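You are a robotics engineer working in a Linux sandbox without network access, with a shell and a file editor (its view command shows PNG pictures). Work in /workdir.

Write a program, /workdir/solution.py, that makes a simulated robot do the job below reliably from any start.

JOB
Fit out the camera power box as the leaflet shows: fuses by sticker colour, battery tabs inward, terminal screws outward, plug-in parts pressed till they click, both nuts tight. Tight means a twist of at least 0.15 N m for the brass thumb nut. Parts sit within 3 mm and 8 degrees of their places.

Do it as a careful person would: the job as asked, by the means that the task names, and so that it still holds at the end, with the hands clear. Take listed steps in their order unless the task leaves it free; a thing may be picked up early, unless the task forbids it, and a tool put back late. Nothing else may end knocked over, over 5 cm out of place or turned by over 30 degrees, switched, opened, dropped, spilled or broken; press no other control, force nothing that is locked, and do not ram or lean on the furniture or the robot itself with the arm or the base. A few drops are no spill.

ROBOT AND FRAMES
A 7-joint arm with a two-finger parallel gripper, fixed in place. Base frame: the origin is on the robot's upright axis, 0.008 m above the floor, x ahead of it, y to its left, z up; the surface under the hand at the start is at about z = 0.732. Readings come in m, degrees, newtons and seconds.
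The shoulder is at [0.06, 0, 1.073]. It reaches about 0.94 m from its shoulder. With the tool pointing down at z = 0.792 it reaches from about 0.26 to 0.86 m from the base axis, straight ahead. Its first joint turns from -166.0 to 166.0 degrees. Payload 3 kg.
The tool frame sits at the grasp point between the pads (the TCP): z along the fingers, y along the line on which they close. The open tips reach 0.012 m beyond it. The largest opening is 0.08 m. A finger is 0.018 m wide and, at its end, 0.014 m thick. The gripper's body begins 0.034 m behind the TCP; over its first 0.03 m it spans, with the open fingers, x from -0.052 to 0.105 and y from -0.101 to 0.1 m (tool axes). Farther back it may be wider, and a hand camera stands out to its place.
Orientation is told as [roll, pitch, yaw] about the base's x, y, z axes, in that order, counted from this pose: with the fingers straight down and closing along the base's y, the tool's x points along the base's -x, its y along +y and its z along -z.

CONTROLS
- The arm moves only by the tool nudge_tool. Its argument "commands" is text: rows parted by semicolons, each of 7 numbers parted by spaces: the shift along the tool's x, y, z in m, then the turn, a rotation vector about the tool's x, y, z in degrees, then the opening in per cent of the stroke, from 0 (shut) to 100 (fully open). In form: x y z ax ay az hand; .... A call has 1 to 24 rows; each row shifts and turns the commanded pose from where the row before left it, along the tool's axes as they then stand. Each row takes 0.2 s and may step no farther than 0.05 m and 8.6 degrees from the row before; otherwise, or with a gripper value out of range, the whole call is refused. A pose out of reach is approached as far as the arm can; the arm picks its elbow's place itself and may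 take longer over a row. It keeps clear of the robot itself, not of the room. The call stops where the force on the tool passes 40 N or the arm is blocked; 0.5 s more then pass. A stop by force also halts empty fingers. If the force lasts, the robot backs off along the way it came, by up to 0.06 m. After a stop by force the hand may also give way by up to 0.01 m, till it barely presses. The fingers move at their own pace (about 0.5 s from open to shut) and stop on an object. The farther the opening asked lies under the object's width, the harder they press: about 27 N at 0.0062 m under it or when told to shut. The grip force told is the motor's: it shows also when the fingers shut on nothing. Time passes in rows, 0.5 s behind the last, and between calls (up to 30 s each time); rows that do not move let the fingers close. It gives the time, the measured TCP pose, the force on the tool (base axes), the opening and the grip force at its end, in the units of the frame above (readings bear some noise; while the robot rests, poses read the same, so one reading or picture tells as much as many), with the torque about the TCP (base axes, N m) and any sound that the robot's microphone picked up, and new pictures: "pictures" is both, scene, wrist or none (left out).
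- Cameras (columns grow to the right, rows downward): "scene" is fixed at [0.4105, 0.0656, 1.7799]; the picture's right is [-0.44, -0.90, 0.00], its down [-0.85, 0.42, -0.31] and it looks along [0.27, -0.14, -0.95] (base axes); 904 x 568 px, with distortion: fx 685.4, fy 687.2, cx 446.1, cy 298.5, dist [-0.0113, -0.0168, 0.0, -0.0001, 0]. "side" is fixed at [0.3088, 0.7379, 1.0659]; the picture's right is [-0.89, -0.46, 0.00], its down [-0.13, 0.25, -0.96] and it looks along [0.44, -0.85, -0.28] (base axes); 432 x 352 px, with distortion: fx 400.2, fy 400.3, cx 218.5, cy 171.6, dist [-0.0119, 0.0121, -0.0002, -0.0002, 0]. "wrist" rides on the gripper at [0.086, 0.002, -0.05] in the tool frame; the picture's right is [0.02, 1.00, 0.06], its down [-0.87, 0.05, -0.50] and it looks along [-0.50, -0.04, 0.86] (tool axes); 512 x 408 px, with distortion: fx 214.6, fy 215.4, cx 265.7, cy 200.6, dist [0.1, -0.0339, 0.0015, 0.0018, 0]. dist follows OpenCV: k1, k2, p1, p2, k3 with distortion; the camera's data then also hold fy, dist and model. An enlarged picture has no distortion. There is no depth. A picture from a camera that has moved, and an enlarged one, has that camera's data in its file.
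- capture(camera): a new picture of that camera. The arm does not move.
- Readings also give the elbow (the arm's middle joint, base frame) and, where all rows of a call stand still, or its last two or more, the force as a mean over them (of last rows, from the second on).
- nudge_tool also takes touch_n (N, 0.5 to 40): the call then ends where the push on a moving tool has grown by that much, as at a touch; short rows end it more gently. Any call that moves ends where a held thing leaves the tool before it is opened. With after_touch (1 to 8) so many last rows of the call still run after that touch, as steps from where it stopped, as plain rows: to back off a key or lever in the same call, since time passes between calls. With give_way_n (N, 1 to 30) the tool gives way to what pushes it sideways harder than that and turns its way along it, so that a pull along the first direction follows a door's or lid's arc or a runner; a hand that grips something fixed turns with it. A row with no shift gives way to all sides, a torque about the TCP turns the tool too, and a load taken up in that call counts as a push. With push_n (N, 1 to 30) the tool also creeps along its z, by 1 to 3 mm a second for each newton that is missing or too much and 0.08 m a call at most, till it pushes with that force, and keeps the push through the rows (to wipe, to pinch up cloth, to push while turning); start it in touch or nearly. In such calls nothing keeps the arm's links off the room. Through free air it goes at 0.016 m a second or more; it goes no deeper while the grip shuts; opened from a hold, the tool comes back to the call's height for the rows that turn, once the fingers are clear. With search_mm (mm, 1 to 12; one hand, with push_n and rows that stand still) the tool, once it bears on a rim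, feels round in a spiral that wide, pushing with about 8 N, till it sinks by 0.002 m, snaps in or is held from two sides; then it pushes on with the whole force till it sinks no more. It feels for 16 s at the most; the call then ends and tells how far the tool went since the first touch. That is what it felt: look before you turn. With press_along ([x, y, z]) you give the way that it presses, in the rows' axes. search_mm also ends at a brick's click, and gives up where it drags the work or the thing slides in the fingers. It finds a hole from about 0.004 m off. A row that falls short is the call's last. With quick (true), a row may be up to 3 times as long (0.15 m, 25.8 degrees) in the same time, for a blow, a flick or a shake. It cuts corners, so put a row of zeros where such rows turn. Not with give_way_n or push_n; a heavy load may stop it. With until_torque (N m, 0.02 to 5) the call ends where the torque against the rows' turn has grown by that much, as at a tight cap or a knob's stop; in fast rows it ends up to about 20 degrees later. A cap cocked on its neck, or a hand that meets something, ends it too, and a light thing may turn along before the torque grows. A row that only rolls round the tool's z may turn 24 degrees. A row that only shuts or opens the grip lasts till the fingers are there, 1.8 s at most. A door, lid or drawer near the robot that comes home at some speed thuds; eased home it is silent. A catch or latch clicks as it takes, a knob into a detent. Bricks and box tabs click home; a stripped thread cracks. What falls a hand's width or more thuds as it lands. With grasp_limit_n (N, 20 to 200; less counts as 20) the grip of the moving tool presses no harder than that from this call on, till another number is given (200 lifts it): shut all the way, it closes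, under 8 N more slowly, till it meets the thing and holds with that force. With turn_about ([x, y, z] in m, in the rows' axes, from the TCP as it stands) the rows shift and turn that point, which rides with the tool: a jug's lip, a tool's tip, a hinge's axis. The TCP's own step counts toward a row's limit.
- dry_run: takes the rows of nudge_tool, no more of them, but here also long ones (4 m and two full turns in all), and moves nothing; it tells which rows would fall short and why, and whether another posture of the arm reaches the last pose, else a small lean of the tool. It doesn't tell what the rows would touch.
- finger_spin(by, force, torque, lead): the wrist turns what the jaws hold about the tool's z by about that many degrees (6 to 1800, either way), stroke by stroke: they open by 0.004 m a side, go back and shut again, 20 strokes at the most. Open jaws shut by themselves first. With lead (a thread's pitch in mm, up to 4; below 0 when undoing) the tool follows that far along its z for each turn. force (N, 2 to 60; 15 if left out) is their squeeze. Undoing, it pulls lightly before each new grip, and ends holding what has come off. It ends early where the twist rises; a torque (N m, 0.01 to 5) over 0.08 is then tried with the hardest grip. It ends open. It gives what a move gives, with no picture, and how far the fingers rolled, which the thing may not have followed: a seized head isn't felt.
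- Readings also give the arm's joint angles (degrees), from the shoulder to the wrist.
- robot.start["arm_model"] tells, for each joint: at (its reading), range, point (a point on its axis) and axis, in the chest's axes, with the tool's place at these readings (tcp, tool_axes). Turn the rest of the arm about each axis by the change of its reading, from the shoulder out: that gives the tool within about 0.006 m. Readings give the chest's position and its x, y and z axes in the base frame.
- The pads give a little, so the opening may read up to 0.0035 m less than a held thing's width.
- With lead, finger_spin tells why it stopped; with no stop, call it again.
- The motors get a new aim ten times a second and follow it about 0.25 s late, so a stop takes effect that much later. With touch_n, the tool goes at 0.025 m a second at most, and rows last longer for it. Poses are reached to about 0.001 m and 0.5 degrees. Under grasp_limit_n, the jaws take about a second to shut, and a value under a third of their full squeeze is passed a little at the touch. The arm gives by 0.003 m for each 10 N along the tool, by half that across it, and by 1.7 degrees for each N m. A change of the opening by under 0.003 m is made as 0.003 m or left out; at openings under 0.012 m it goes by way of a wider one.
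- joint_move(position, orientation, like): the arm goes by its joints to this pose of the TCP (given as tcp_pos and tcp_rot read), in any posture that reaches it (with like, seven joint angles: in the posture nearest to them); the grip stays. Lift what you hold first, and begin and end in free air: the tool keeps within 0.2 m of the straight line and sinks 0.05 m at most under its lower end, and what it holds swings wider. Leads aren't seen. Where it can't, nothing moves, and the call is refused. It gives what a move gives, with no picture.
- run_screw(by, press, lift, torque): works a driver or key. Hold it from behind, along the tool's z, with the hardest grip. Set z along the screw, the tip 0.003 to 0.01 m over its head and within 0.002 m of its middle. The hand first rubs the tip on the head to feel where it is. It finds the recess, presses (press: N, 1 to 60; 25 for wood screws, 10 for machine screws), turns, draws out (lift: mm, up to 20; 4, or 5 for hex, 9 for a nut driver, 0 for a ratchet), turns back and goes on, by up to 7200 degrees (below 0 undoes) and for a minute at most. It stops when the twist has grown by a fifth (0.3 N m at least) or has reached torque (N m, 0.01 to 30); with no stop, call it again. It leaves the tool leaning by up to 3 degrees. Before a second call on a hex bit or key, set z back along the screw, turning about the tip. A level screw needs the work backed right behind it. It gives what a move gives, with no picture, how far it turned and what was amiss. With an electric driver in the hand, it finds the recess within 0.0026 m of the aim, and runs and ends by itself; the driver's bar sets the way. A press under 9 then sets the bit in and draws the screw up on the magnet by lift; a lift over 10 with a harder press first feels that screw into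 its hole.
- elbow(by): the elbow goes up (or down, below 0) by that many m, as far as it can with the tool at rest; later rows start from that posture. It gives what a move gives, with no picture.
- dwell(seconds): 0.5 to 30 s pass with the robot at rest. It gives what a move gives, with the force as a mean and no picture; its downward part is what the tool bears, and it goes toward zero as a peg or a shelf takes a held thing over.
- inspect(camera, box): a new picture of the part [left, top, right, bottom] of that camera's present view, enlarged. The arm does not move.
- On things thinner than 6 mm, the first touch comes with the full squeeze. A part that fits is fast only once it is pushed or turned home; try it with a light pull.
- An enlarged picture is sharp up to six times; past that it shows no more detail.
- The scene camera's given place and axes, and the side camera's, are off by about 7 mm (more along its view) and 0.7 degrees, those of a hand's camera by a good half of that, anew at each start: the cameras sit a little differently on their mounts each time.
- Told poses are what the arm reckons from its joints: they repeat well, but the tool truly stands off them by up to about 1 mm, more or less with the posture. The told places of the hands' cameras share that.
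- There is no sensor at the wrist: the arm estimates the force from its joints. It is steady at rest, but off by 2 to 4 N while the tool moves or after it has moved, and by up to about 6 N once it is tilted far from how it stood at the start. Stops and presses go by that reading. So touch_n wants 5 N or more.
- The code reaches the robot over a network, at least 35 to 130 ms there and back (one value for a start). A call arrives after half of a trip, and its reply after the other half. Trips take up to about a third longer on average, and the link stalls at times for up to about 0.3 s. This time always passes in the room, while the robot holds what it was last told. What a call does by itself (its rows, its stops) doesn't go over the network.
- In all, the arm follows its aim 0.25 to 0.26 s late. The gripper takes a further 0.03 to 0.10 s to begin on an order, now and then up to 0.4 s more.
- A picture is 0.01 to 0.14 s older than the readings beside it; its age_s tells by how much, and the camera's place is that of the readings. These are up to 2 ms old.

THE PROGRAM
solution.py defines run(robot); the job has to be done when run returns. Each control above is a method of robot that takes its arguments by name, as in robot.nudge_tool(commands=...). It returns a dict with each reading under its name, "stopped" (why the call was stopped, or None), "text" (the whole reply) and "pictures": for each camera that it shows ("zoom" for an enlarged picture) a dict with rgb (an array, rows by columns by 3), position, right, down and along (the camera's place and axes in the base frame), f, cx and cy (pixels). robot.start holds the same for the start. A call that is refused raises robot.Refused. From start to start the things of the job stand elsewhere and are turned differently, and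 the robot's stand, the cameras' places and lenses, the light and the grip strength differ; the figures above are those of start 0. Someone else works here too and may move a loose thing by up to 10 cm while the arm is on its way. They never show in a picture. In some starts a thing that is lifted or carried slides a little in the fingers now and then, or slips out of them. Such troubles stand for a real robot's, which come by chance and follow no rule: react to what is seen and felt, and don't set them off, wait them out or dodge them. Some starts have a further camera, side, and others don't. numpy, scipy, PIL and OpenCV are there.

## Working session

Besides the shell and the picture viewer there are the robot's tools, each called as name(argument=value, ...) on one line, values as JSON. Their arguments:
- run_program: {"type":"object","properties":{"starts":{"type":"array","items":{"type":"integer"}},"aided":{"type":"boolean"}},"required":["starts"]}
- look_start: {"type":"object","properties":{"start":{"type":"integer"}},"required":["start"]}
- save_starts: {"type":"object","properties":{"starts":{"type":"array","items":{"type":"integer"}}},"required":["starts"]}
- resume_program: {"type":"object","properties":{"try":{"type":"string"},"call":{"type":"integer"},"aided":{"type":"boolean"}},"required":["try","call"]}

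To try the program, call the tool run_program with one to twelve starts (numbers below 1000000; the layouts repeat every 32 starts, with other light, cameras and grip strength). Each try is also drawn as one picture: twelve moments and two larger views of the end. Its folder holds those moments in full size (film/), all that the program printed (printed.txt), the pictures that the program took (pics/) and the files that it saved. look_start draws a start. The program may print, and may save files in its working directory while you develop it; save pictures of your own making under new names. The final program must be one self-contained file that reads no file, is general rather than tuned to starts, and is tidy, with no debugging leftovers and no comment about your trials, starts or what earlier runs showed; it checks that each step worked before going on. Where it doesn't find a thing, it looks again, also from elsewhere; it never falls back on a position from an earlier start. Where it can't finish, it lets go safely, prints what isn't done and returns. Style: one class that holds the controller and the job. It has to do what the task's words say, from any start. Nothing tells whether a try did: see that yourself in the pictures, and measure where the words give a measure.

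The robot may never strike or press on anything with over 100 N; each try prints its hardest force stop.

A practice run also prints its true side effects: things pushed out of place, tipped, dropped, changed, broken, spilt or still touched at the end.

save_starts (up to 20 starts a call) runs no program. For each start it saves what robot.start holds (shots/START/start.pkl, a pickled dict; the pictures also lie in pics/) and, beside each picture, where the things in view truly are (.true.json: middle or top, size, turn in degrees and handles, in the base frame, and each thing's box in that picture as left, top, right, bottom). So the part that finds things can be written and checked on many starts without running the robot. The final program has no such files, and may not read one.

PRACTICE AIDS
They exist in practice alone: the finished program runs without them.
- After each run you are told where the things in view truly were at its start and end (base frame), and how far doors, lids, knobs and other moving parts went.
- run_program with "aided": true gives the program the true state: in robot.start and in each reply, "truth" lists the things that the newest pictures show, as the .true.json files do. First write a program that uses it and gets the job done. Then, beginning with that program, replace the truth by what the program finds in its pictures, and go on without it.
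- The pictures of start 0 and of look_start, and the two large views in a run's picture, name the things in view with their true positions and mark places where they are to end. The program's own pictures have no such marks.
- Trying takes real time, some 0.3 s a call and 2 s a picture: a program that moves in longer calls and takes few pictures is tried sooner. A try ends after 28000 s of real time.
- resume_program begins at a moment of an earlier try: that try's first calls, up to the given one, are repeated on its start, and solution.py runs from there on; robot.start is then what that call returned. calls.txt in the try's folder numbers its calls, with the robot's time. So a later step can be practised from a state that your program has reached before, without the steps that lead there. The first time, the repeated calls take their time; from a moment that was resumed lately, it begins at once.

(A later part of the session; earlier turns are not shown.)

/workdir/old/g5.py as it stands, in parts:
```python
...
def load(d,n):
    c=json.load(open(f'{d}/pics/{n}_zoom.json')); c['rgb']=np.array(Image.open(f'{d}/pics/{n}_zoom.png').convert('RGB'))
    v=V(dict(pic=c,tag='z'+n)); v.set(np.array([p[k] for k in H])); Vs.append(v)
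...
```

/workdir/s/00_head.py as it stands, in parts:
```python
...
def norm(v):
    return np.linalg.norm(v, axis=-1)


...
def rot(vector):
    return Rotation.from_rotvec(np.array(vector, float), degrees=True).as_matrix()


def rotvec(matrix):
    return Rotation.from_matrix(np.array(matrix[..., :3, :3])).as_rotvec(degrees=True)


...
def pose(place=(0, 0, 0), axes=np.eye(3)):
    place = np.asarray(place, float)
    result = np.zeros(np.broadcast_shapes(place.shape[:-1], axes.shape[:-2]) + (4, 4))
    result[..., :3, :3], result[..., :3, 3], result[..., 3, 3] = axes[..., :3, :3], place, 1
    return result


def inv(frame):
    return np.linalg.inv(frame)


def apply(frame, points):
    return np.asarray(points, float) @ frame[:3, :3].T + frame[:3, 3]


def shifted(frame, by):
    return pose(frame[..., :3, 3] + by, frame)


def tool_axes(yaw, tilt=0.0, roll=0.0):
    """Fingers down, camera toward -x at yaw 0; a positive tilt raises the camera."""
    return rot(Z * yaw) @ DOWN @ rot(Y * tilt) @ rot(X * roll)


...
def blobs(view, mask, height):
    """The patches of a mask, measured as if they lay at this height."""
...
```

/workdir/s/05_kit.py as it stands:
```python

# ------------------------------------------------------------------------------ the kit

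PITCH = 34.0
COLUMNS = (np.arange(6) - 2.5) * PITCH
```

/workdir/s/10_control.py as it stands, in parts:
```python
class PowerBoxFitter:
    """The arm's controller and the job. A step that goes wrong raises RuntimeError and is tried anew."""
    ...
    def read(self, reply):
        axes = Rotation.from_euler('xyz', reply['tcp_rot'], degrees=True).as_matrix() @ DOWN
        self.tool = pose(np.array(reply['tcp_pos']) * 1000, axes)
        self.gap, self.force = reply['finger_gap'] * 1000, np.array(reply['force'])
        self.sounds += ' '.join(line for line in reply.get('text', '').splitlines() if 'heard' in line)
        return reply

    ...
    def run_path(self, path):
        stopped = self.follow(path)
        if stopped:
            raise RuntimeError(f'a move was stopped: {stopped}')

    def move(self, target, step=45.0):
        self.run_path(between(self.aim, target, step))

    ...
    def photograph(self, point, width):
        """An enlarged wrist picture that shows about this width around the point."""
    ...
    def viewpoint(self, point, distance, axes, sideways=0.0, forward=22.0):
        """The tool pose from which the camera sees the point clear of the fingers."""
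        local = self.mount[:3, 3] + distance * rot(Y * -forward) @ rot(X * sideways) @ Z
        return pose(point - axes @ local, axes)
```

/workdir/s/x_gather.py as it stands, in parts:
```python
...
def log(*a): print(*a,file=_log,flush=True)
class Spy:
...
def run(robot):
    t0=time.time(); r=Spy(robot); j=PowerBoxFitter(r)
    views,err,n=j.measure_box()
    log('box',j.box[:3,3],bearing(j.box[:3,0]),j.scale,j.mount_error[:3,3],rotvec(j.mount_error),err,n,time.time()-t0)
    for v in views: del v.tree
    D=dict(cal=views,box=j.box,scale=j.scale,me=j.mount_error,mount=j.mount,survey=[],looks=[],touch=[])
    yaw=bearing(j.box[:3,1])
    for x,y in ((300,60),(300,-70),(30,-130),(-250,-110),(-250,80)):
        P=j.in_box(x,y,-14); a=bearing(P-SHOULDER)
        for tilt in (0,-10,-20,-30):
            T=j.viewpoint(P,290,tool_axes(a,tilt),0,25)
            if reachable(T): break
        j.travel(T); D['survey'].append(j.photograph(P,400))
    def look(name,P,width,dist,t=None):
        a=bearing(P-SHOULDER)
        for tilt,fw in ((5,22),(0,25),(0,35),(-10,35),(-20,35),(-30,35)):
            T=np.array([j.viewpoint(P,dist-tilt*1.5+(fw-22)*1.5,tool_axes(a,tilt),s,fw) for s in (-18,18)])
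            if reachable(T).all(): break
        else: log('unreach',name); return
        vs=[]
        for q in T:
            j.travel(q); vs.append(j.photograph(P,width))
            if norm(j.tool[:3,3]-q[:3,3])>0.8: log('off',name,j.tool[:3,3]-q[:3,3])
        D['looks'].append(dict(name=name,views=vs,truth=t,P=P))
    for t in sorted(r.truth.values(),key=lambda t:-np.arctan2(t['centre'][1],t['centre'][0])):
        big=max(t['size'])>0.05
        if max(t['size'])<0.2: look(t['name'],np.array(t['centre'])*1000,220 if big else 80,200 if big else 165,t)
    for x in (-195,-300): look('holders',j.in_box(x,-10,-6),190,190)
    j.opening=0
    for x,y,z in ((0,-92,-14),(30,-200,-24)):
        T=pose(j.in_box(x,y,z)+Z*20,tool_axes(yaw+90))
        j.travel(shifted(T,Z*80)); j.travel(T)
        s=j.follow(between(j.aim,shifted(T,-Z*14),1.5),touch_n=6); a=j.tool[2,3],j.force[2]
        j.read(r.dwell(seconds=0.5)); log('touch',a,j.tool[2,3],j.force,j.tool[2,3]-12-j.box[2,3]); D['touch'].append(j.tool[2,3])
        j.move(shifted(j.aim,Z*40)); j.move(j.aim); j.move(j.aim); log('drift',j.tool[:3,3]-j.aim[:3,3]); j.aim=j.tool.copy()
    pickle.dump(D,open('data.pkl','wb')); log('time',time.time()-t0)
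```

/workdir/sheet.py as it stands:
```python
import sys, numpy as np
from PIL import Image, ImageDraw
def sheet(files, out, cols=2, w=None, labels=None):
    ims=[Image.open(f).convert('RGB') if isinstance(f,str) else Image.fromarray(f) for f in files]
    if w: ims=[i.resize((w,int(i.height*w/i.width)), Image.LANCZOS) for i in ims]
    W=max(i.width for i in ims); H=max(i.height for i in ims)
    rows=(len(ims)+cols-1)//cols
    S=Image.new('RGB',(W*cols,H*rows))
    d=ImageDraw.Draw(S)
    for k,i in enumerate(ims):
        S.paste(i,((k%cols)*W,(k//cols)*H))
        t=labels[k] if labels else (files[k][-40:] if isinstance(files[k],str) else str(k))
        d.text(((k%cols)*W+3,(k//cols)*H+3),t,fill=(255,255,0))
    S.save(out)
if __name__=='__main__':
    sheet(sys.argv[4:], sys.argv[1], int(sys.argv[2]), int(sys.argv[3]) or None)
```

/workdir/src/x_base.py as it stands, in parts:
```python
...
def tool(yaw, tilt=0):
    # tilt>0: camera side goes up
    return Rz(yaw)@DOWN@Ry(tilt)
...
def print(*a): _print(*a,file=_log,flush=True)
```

run_program(starts=[0,1], aided=true)

```text
start 0: the program ran to its end; ended at 120 s after 115 calls; force stops 0; side effects: none; picture: runs/011_start0/film.png
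truly, at the start (base frame, m): stand-by battery middle [0.741, -0.416, 0.766], turned 170.0 degrees; battery strap middle [0.628, -0.403, 0.753], turned 87.0 degrees; orange fuse middle [0.733, 0.228, 0.744], turned -131.0 degrees; terminal block middle [0.54, 0.314, 0.739], turned 101.0 degrees; purple fuse middle [0.777, 0.293, 0.741], turned 87.0 degrees; terminal block middle [0.508, 0.103, 0.739], turned 22.0 degrees; red fuse middle [0.668, 0.18, 0.744], turned 140.0 degrees; terminal block middle [0.65, 0.279, 0.749], turned 37.0 degrees; red fuse middle [0.685, 0.082, 0.752], turned -94.0 degrees; terminal block middle [0.575, 0.277, 0.749], turned -84.0 degrees; orange fuse middle [0.737, 0.263, 0.744], turned 152.0 degrees; terminal block middle [0.648, 0.097, 0.749], turned 129.0 degrees; purple fuse middle [0.732, 0.185, 0.744], turned 154.0 degrees; terminal block middle [0.59, 0.212, 0.749], turned 50.0 degrees; relay middle [0.685, -0.301, 0.755], turned 40.0 degrees; supply module middle [0.821, 0.095, 0.756], turned 173.0 degrees
truly, at the end (base frame, m): stand-by battery middle [0.741, -0.416, 0.766], turned 170.0 degrees; battery strap middle [0.628, -0.403, 0.753], turned 87.0 degrees; orange fuse middle [0.733, 0.228, 0.744], turned -131.0 degrees; terminal block middle [0.54, 0.314, 0.739], turned 101.0 degrees; purple fuse middle [0.777, 0.293, 0.741], turned 87.0 degrees; terminal block middle [0.508, 0.103, 0.739], turned 22.0 degrees; red fuse middle [0.668, 0.18, 0.744], turned 140.0 degrees; terminal block middle [0.65, 0.279, 0.749], turned 37.0 degrees; red fuse middle [0.685, 0.082, 0.752], turned -94.0 degrees; terminal block middle [0.575, 0.277, 0.749], turned -84.0 degrees; orange fuse middle [0.737, 0.263, 0.744], turned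 152.0 degrees; terminal block middle [0.648, 0.097, 0.749], turned 129.0 degrees; purple fuse middle [0.732, 0.185, 0.744], turned 154.0 degrees; terminal block middle [0.59, 0.212, 0.749], turned 50.0 degrees; relay middle [0.685, -0.301, 0.755], turned 40.0 degrees; supply module middle [0.821, 0.095, 0.756], turned 173.0 degrees

start 1: the program ran to its end; ended at 120 s after 112 calls; force stops 0; side effects: none; picture: runs/011_start1/film.png
truly, at the start (base frame, m): stand-by battery middle [0.758, 0.395, 0.783], turned 81.0 degrees; battery strap middle [0.658, 0.307, 0.769], turned 114.0 degrees; orange fuse middle [0.238, 0.795, 0.76], turned -145.0 degrees; terminal block middle [0.214, 0.584, 0.765], turned -5.0 degrees; purple fuse middle [0.152, 0.817, 0.751], turned 107.0 degrees; terminal block middle [0.251, 0.672, 0.765], turned -128.0 degrees; red fuse middle [0.3, 0.685, 0.769], turned -44.0 degrees; terminal block middle [0.179, 0.56, 0.756], turned -57.0 degrees; red fuse middle [0.325, 0.661, 0.769], turned -44.0 degrees; terminal block middle [0.272, 0.629, 0.765], turned 90.0 degrees; orange fuse middle [0.291, 0.66, 0.76], turned 66.0 degrees; terminal block middle [0.115, 0.794, 0.756], turned -105.0 degrees; purple fuse middle [0.199, 0.752, 0.76], turned -163.0 degrees; terminal block middle [0.112, 0.621, 0.756], turned -155.0 degrees; relay middle [0.541, 0.327, 0.771], turned -112.0 degrees; supply module middle [0.335, 0.825, 0.772], turned -35.0 degrees
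truly, at the end (base frame, m): stand-by battery middle [0.758, 0.395, 0.783], turned 81.0 degrees; battery strap middle [0.658, 0.307, 0.769], turned 114.0 degrees; orange fuse middle [0.238, 0.795, 0.76], turned -145.0 degrees; terminal block middle [0.214, 0.584, 0.765], turned -5.0 degrees; purple fuse middle [0.152, 0.817, 0.751], turned 107.0 degrees; terminal block middle [0.251, 0.672, 0.765], turned -128.0 degrees; red fuse middle [0.3, 0.685, 0.769], turned -44.0 degrees; terminal block middle [0.179, 0.56, 0.756], turned -57.0 degrees; red fuse middle [0.325, 0.661, 0.769], turned -44.0 degrees; terminal block middle [0.272, 0.629, 0.765], turned 90.0 degrees; orange fuse middle [0.291, 0.66, 0.76], turned 66.0 degrees; terminal block middle [0.115, 0.794, 0.756], turned -105.0 degrees; purple fuse middle [0.199, 0.752, 0.76], turned -163.0 degrees; terminal block middle [0.112, 0.621, 0.756], turned -155.0 degrees; relay middle [0.541, 0.327, 0.771], turned -112.0 degrees; supply module middle [0.335, 0.825, 0.772], turned -35.0 degrees
```

```bash
cd /workdir; for d in $(ls -d runs/* | tail -2); do echo $d; cat $d/log.txt; done
```

```text
runs/011_start0
box [652.99 -70.57 754.86] -93.35692491426342 0.963833978659797 [-2.81  1.64  6.38] [-0.25 -0.28 -0.15] 0.1329833417324362 [81, 99, 110, 113, 115, 91, 99] 16.880484342575073
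off terminal block [ 0.32 -0.01 -1.51]
off terminal block [ 1.01  0.03 -1.01]
off terminal block [ 1.03 -0.93 -1.51]
off terminal block [ 0.74 -0.26 -1.01]
off terminal block [ 0.24  0.38 -1.21]
off terminal block [ 0.66 -0.11 -1.21]
off purple fuse [ 0.8  -1.22 -1.54]
off purple fuse [ 0.84 -1.67 -2.04]
off terminal block [ 0.81 -0.57 -1.01]
off terminal block [ 0.36  0.25 -0.71]
off orange fuse [ 0.73 -1.04 -2.21]
off orange fuse [ 1.28 -0.47 -1.11]
off orange fuse [ 0.32 -1.33 -0.81]
off orange fuse [ 0.75 -0.72 -1.61]
off red fuse [ 0.41 -0.84 -1.41]
off red fuse [ 0.35 -0.88 -0.81]
off purple fuse [ 0.23 -1.38 -1.31]
off purple fuse [ 0.27 -1.03 -0.91]
off terminal block [-0.41 -0.99 -1.11]
off terminal block [ 0.4  -0.76 -1.21]
off terminal block [ 0.39 -1.37 -1.21]
off terminal block [ 0.43 -1.01 -1.61]
off red fuse [-0.17 -1.89 -1.81]
off red fuse [ 0.19 -2.3  -1.41]
off supply module [-0.54 -3.02 -1.07]
off supply module [ 0.42 -2.54 -1.37]
off relay [-2.07 -2.81 -1.31]
off relay [-0.8  -2.51 -0.41]
off stand-by battery [-2.02 -2.36 -0.4 ]
off stand-by battery [-1.54 -2.62 -1.2 ]
off battery strap [-2.23 -2.18 -0.54]
off battery strap [-0.97 -1.91 -1.44]
off holders [ 0.29 -2.13 -0.92]
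off holders [ 0.08 -1.37 -1.22]
off holders [ 0.43 -1.02 -1.42]
off holders [ 0.73 -1.5  -0.62]
touch (np.float64(753.6), np.float64(3.0)) 753.6 [-0.8  1.1  2.5] -13.25835784260073
drift [ 0.6 -0.2  0. ]
touch (np.float64(744.1), np.float64(2.8)) 744.1 [-0.1 -0.5  2.8] -22.75835784260073
drift [-0.5 -0.4 -0.3]
time 82.62481999397278
runs/011_start1
box [416.75 540.2  771.61] -44.37133211828996 0.947915023827241 [ 4.07 -5.83  3.75] [-0.55 -0.09 -0.1 ] 0.1332554661550041 [87, 96, 110, 115, 112, 101, 90] 15.990199565887451
off terminal block [-1.81 -0.84  0.17]
off terminal block [-2.01 -1.26  0.47]
off terminal block [-0.26 -0.94 -0.17]
off terminal block [-1.56 -0.96  0.13]
off purple fuse [-1.02 -0.78  0.07]
off purple fuse [-1.79 -1.28 -0.73]
off purple fuse [-1.14 -0.52 -0.14]
off purple fuse [-1.21 -0.25 -0.34]
off orange fuse [-1.05 -0.22 -0.63]
off orange fuse [-0.93 -0.56 -0.73]
off terminal block [-0.74 -0.63 -0.27]
off terminal block [-0.98 -0.37 -0.27]
off terminal block [-0.91 -0.54 -0.77]
off terminal block [-0.88  0.24 -0.37]
off supply module [-1.03 -0.26 -0.46]
off terminal block [-0.66 -0.3  -0.57]
off terminal block [-0.82 -0.69 -0.27]
off red fuse [-0.49 -0.52 -0.6 ]
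off orange fuse [ 0.31 -0.71 -0.57]
off red fuse [-0.78  0.29 -0.27]
off red fuse [-0.83 -0.03 -0.07]
off relay [0.71 0.47 0.93]
off relay [1.04 0.17 0.43]
off stand-by battery [1.05 0.23 0.8 ]
off stand-by battery [1.16 0.97 0.6 ]
off battery strap [1.83 0.58 0.3 ]
off battery strap [1.17 0.74 0.9 ]
off holders [-0.17 -0.95 -0.03]
off holders [-0.19 -1.43 -0.47]
off holders [-0.63 -1.36 -0.47]
touch (np.float64(770.3), np.float64(2.0)) 770.3 [-1.3  0.3  1.8] -13.308269972873177
drift [-0.1 -0.5  0. ]
touch (np.float64(761.0), np.float64(1.8)) 761.0 [-2.4 -0.8  1.9] -22.60826997287313
drift [ 0.2  0.5 -0.6]
time 83.61589813232422
```

```bash
cd /workdir && sed -n '1,/^def run/p' s/x_gather.py | head -n -1 > s/x_spy.py && cat > s/x_t.py <<'EOF'
def run(robot):
    r=Spy(robot); j=PowerBoxFitter(r); L=[]
    def rec(t): L.append((t,j.aim.copy(),j.tool.copy(),j.force.copy()))
    rec('start'); j.read(r.dwell(seconds=1)); rec('dw')
    for p,R in (((500,100,850),tool_axes(10)),((700,200,850),tool_axes(100)),((600,-300,850),tool_axes(-60)),((500,100,850),tool_axes(100,50)),((650,200,850),tool_axes(-80,-35))):
        T=pose(p,R); j.move(T); rec('far'); j.read(r.dwell(seconds=0.5)); rec(' dw'); j.read(r.dwell(seconds=2)); rec(' dw2')
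        for d in ((0,0,-20),(0,0,-3),(0.5,0,0),(-1,0,0),(0,0.5,0)):
            j.move(shifted(j.aim,d)); rec(' '+str(d))
    import scipy.optimize as so
    def e(v):
        C=pose(v[:3],rot(v[3:])); return np.concatenate([np.r_[(m-C@a)[:3,3],3*rotvec(m@inv(C@a))] for t,a,m,f in L])
    v=so.least_squares(e,np.zeros(6)).x; log(v)
    for (t,a,m,f),x in zip(L,e(v).reshape(-1,6)): log(t.ljust(16),x[:3],x[3:]/3,f)
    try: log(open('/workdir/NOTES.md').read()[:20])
    except Exception as x: log(x)
    log({k:v for k,v in r.last.items() if k not in('pictures','truth')})
EOF
cat s/00_head.py s/05_kit.py s/10_control.py s/20_box.py s/x_spy.py s/x_t.py > solution.py
```

```text
(no output)
```

run_program(starts=[0], aided=true)

```text
start 0: the program ran to its end; ended at 58 s after 41 calls; force stops 0; side effects: none; picture: runs/012_start0/film.png
truly, at the start (base frame, m): stand-by battery middle [0.741, -0.416, 0.766], turned 170.0 degrees; battery strap middle [0.628, -0.403, 0.753], turned 87.0 degrees; orange fuse middle [0.733, 0.228, 0.744], turned -131.0 degrees; terminal block middle [0.54, 0.314, 0.739], turned 101.0 degrees; purple fuse middle [0.777, 0.293, 0.741], turned 87.0 degrees; terminal block middle [0.508, 0.103, 0.739], turned 22.0 degrees; red fuse middle [0.668, 0.18, 0.744], turned 140.0 degrees; terminal block middle [0.65, 0.279, 0.749], turned 37.0 degrees; red fuse middle [0.685, 0.082, 0.752], turned -94.0 degrees; terminal block middle [0.575, 0.277, 0.749], turned -84.0 degrees; orange fuse middle [0.737, 0.263, 0.744], turned 152.0 degrees; terminal block middle [0.648, 0.097, 0.749], turned 129.0 degrees; purple fuse middle [0.732, 0.185, 0.744], turned 154.0 degrees; terminal block middle [0.59, 0.212, 0.749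], turned 50.0 degrees; relay middle [0.685, -0.301, 0.755], turned 40.0 degrees; supply module middle [0.821, 0.095, 0.756], turned 173.0 degrees
truly, at the end (base frame, m): stand-by battery middle [0.741, -0.416, 0.766], turned 170.0 degrees; battery strap middle [0.628, -0.403, 0.753], turned 87.0 degrees; orange fuse middle [0.733, 0.228, 0.744], turned -131.0 degrees; terminal block middle [0.54, 0.314, 0.739], turned 101.0 degrees; purple fuse middle [0.777, 0.293, 0.741], turned 87.0 degrees; terminal block middle [0.508, 0.103, 0.739], turned 22.0 degrees; red fuse middle [0.668, 0.18, 0.744], turned 140.0 degrees; terminal block middle [0.65, 0.279, 0.749], turned 37.0 degrees; red fuse middle [0.685, 0.082, 0.752], turned -94.0 degrees; terminal block middle [0.575, 0.277, 0.749], turned -84.0 degrees; orange fuse middle [0.737, 0.263, 0.744], turned 152.0 degrees; terminal block middle [0.648, 0.097, 0.749], turned 129.0 degrees; purple fuse middle [0.732, 0.185, 0.744], turned 154.0 degrees; terminal block middle [0.59, 0.212, 0.749], turned 50.0 degrees; relay middle [0.685, -0.301, 0.755], turned 40.0 degrees; supply module middle [0.821, 0.095, 0.756], turned 173.0 degrees
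```

```bash
cd /workdir && for d in $(ls -d runs/* | tail -1); do echo $d; cat $d/log.txt; done
```

```text
runs/012_start0
[-0.65  0.58 -0.56  0.04  0.04 -0.02]
start            [-0.02  0.28  0.79] [-0.04 -0.04  0.02] [0. 0. 0.]
dw               [0.08 0.28 0.89] [-0.04 -0.04  0.02] [0. 0. 0.]
far              [-0.31 -0.23  0.7 ] [ 0.12  0.2  -0.08] [ 0.  -0.7  1.3]
 dw              [-0.11 -0.23  0.7 ] [ 0.14  0.1  -0.08] [ 0.1 -0.5  1.3]
 dw2             [-0.11 -0.23  0.7 ] [ 0.14  0.1  -0.08] [ 0.1 -0.5  1.3]
 (0, 0, -20)     [-0.1   0.05  0.4 ] [ 0.14  0.1  -0.08] [-1.1 -0.4  2.8]
 (0, 0, -3)      [ 0.   -0.25  1.  ] [ 0.14  0.1  -0.08] [-1.6 -0.9  3.6]
 (0.5, 0, 0)     [-0.5  -0.25  1.1 ] [ 0.14  0.1  -0.08] [-1.6 -0.9  3.6]
 (-1, 0, 0)      [ 0.5  -0.25  1.1 ] [ 0.14  0.1  -0.08] [-1.6 -0.9  3.6]
 (0, 0.5, 0)     [0.2  0.05 1.1 ] [ 0.14  0.1  -0.08] [-1.5 -1.4  2.3]
far              [-0.44  0.84  0.36] [-0.21  0.34  0.02] [-1.1 -1.   1.7]
 dw              [-0.04  0.24  0.46] [-0.17  0.14 -0.18] [-0.7 -0.6  1.9]
 dw2             [-0.04  0.24  0.46] [-0.17  0.14 -0.18] [-0.7 -0.6  1.9]
 (0, 0, -20)     [-0.23  0.72  0.96] [-0.17  0.14 -0.18] [ 0.4 -1.7  3.4]
 (0, 0, -3)      [-0.13  0.52  0.36] [-0.17  0.14 -0.18] [ 0.8 -2.1  3.4]
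 (0.5, 0, 0)     [0.07 0.12 0.26] [-0.17  0.14 -0.18] [ 0.4 -1.9  3. ]
 (-1, 0, 0)      [0.27 0.52 0.16] [-0.17  0.14 -0.18] [ 0.7 -2.4  2.7]
 (0, 0.5, 0)     [0.27 0.02 0.16] [-0.17  0.14 -0.18] [ 0.7 -2.4  2.6]
far              [ 0.33 -0.3  -0.07] [-0.05  0.19 -0.08] [ 0.1 -0.1  0.8]
 dw              [ 0.13  0.1  -0.27] [-0.14  0.14  0.12] [ 0.4 -0.1  1. ]
 dw2             [ 0.13  0.1  -0.27] [-0.14  0.14  0.12] [ 0.4 -0.1  1.1]
 (0, 0, -20)     [ 0.44 -0.11 -0.27] [-0.14  0.14  0.12] [-0.3 -2.3  2. ]
 (0, 0, -3)      [ 0.25  0.09 -0.27] [-0.14  0.14  0.12] [-0.1 -1.5  2.4]
 (0.5, 0, 0)     [-0.25  0.09 -0.27] [-0.14  0.14  0.12] [-0.2 -1.4  2.4]
 (-1, 0, 0)      [ 0.65  0.09 -0.27] [-0.14  0.14  0.12] [ 0.2 -1.5  2.4]
 (0, 0.5, 0)     [ 0.35 -0.21 -0.37] [-0.14  0.14  0.12] [-0.3 -1.5  2.7]
far              [-0.91 -0.13 -1.2 ] [-0.21 -0.2   0.07] [-0.5 -2.8  0.7]
 dw              [-0.51  0.17 -1.2 ] [-0.09 -0.31 -0.07] [-1.2 -2.4  0.7]
 dw2             [-0.51  0.17 -1.2 ] [-0.09 -0.31 -0.07] [-1.2 -2.4  0.7]
 (0, 0, -20)     [-0.4   0.05 -1.  ] [-0.09 -0.31 -0.07] [-1.1 -2.2  3.6]
 (0, 0, -3)      [-0.3   0.25 -0.9 ] [-0.09 -0.31 -0.07] [-1.4 -2.1  3.3]
 (0.5, 0, 0)     [ 0.2  -0.35 -0.7 ] [-0.09 -0.31 -0.07] [-2.1 -2.1  2.7]
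 (-1, 0, 0)      [ 0.1   0.15 -0.9 ] [-0.09 -0.31 -0.07] [-1.7 -2.2  2.2]
 (0, 0.5, 0)     [ 0.2  -0.35 -0.9 ] [-0.09 -0.31 -0.07] [-1.7 -2.3  2.2]
far              [ 0.26 -0.58  0.13] [ 0.19 -0.16 -0.27] [-0.7 -3.1  2.2]
 dw              [ 0.06 -0.68  0.13] [ 0.07 -0.1  -0.02] [-0.4 -2.8  2.7]
 dw2             [ 0.06 -0.68  0.13] [ 0.07 -0.1  -0.02] [-0.4 -2.8  2.6]
 (0, 0, -20)     [ 0.17  0.01 -0.67] [ 0.07 -0.1  -0.02] [-0.8 -3.1  2. ]
 (0, 0, -3)      [ 0.37  0.1  -0.37] [ 0.07 -0.1  -0.02] [-1.2 -3.2  1.7]
 (0.5, 0, 0)     [-0.03  0.   -0.47] [ 0.06 -0.02 -0.08] [-1.3 -2.6  0.2]
 (-1, 0, 0)      [-0.03  0.1  -0.17] [ 0.07 -0.1  -0.02] [ 0.2 -2.5  0.8]
 (0, 0.5, 0)     [-0.13 -0.5  -0.37] [ 0.07 -0.1  -0.02] [ 0.1 -2.4  0.9]
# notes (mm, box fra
{'stopped': None, 'text': "time_s: 58.4\ntcp_pos: [0.6493, 0.1998, 0.8258]\ntcp_rot: [0.1, -34.9, -80.1]\nforce: [0.1, -2.4, 0.9]\ntorque: [0.22, -0.15, -0.04]\nfinger_gap: 0.0801\ngripper_force: 0.2\njoint angles: [66.7, 50.9, -45.7, 102.8, 1.5, 49.9, 108.7]\nelbow: [0.2258, 0.235, 1.2282]\njoints allow a turn about the tool's z of: [40.0, -350.0]\nchest position: [-0.0, -0.0, 1.073]\nchest axes: [[1.0, 0.0, 0.0], [0.0, 1.0, 0.0], [0.0, 0.0, 1.0]]", 'time_s': 58.4, 'tcp_pos': [0.6493, 0.1998, 0.8258], 'tcp_rot': [0.1, -34.9, -80.1], 'force': [0.1, -2.4, 0.9], 'torque': [0.22, -0.15, -0.04], 'finger_gap': 0.0801, 'gripper_force': 0.2, 'joint angles': [66.7, 50.9, -45.7, 102.8, 1.5, 49.9, 108.7], 'elbow': [0.2258, 0.235, 1.2282], "joints allow a turn about the tool's z of": [40.0, -350.0], 'chest position': [-0.0, -0.0, 1.073], 'chest axes': [[1.0, 0.0, 0.0], [0.0, 1.0, 0.0], [0.0, 0.0, 1.0]]}
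```

```bash
cd /workdir && python -c "
import pickle
from sheet import sheet
D=pickle.load(open('runs/011_start1/data.pkl','rb'))
V=D['cal']+D['survey']+[l['views'][0] for l in D['looks']]
sheet([v.rgb for v in V],'v/a.png',6,320)
"
```

```text
(no output)
```

View /workdir/v/a.png

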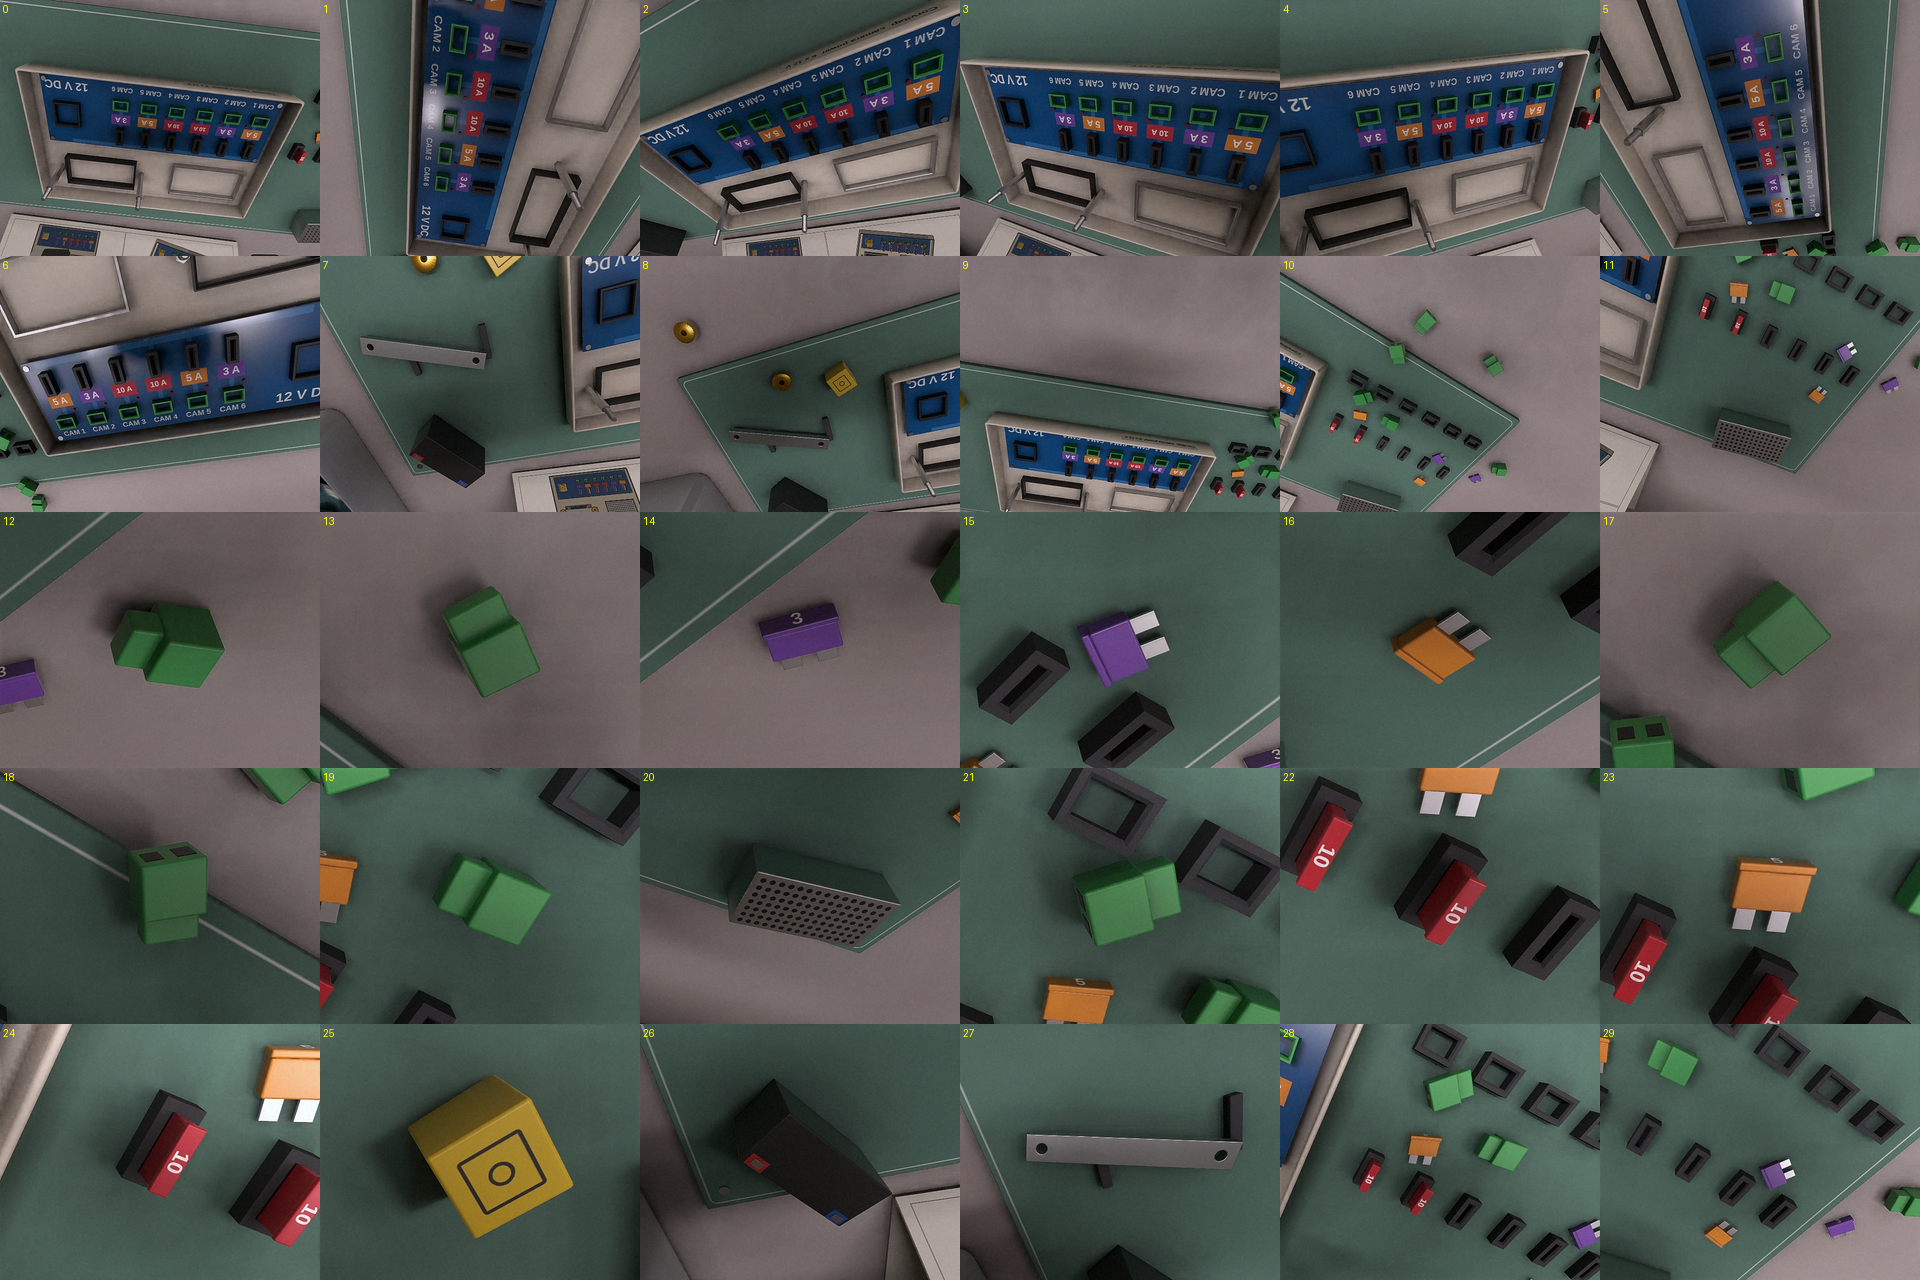

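```bash
cd /workdir && python - <<'EOF'
import pickle,numpy as np
D=pickle.load(open('runs/011_start1/data.pkl','rb'))
print([v.centre.round() for v in D['cal'][:3]+D['looks'][0]['views']])
s=open('s/10_control.py').read()
s=s.replace('''            raise RuntimeError(f'a move was stopped: {stopped}')
''','''            raise RuntimeError(f'a move was stopped: {stopped}')
        lag = inv(self.aim) @ self.tool
        self.aim = self.aim @ pose(0.7 * lag[:3, 3], rot(0.4 * rotvec(lag)))
''')
open('s/10_control.py','w').write(s)
s=open('s/x_gather.py').read()
s=s.replace("((300,60),(300,-70),(30,-130),(-250,-110),(-250,80))","((310,80),(300,-90),(30,-150),(-260,-120),(-260,90))").replace("T=j.viewpoint(P,290,tool_axes(a,tilt),0,25)","T=j.viewpoint(P,320,tool_axes(a,tilt),0,22-tilt/2)").replace("j.photograph(P,400)","j.photograph(P,520)").replace("for tilt in (0,-10,-20,-30):","for tilt in (0,-5,-10,-15,-20,-30):")
s=s.replace("    for x in (-195,-300)","""    v=D['survey'][1]; R,G,B=cv2.split(cv2.GaussianBlur(v.rgb.astype(np.float32),(0,0),1))
    rel=[np.array(t['centre'])*1000 for t in r.truth.values() if t['name']=='relay']
    for b in blobs(v,(R>2*B+8)&(G>1.5*B+5),j.box[2,3]-5):
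        if 250<b.area<1200 and all(norm(b.centre-p)>20 for p in rel) and apply(inv(j.box),b.centre)[0]>150 and apply(inv(j.box),b.centre)[1]<50: look('nut',b.centre,80,165)
    for x in (-195,-300)""")
open('s/x_gather.py','w').write(s)
EOF
cat s/00_head.py s/05_kit.py s/10_control.py s/20_box.py s/x_gather.py > solution.py
```

```text
[array([237., 230.]), array([233., 272.]), array([243., 262.]), array([-174.,  116.]), array([613., 111.])]
```

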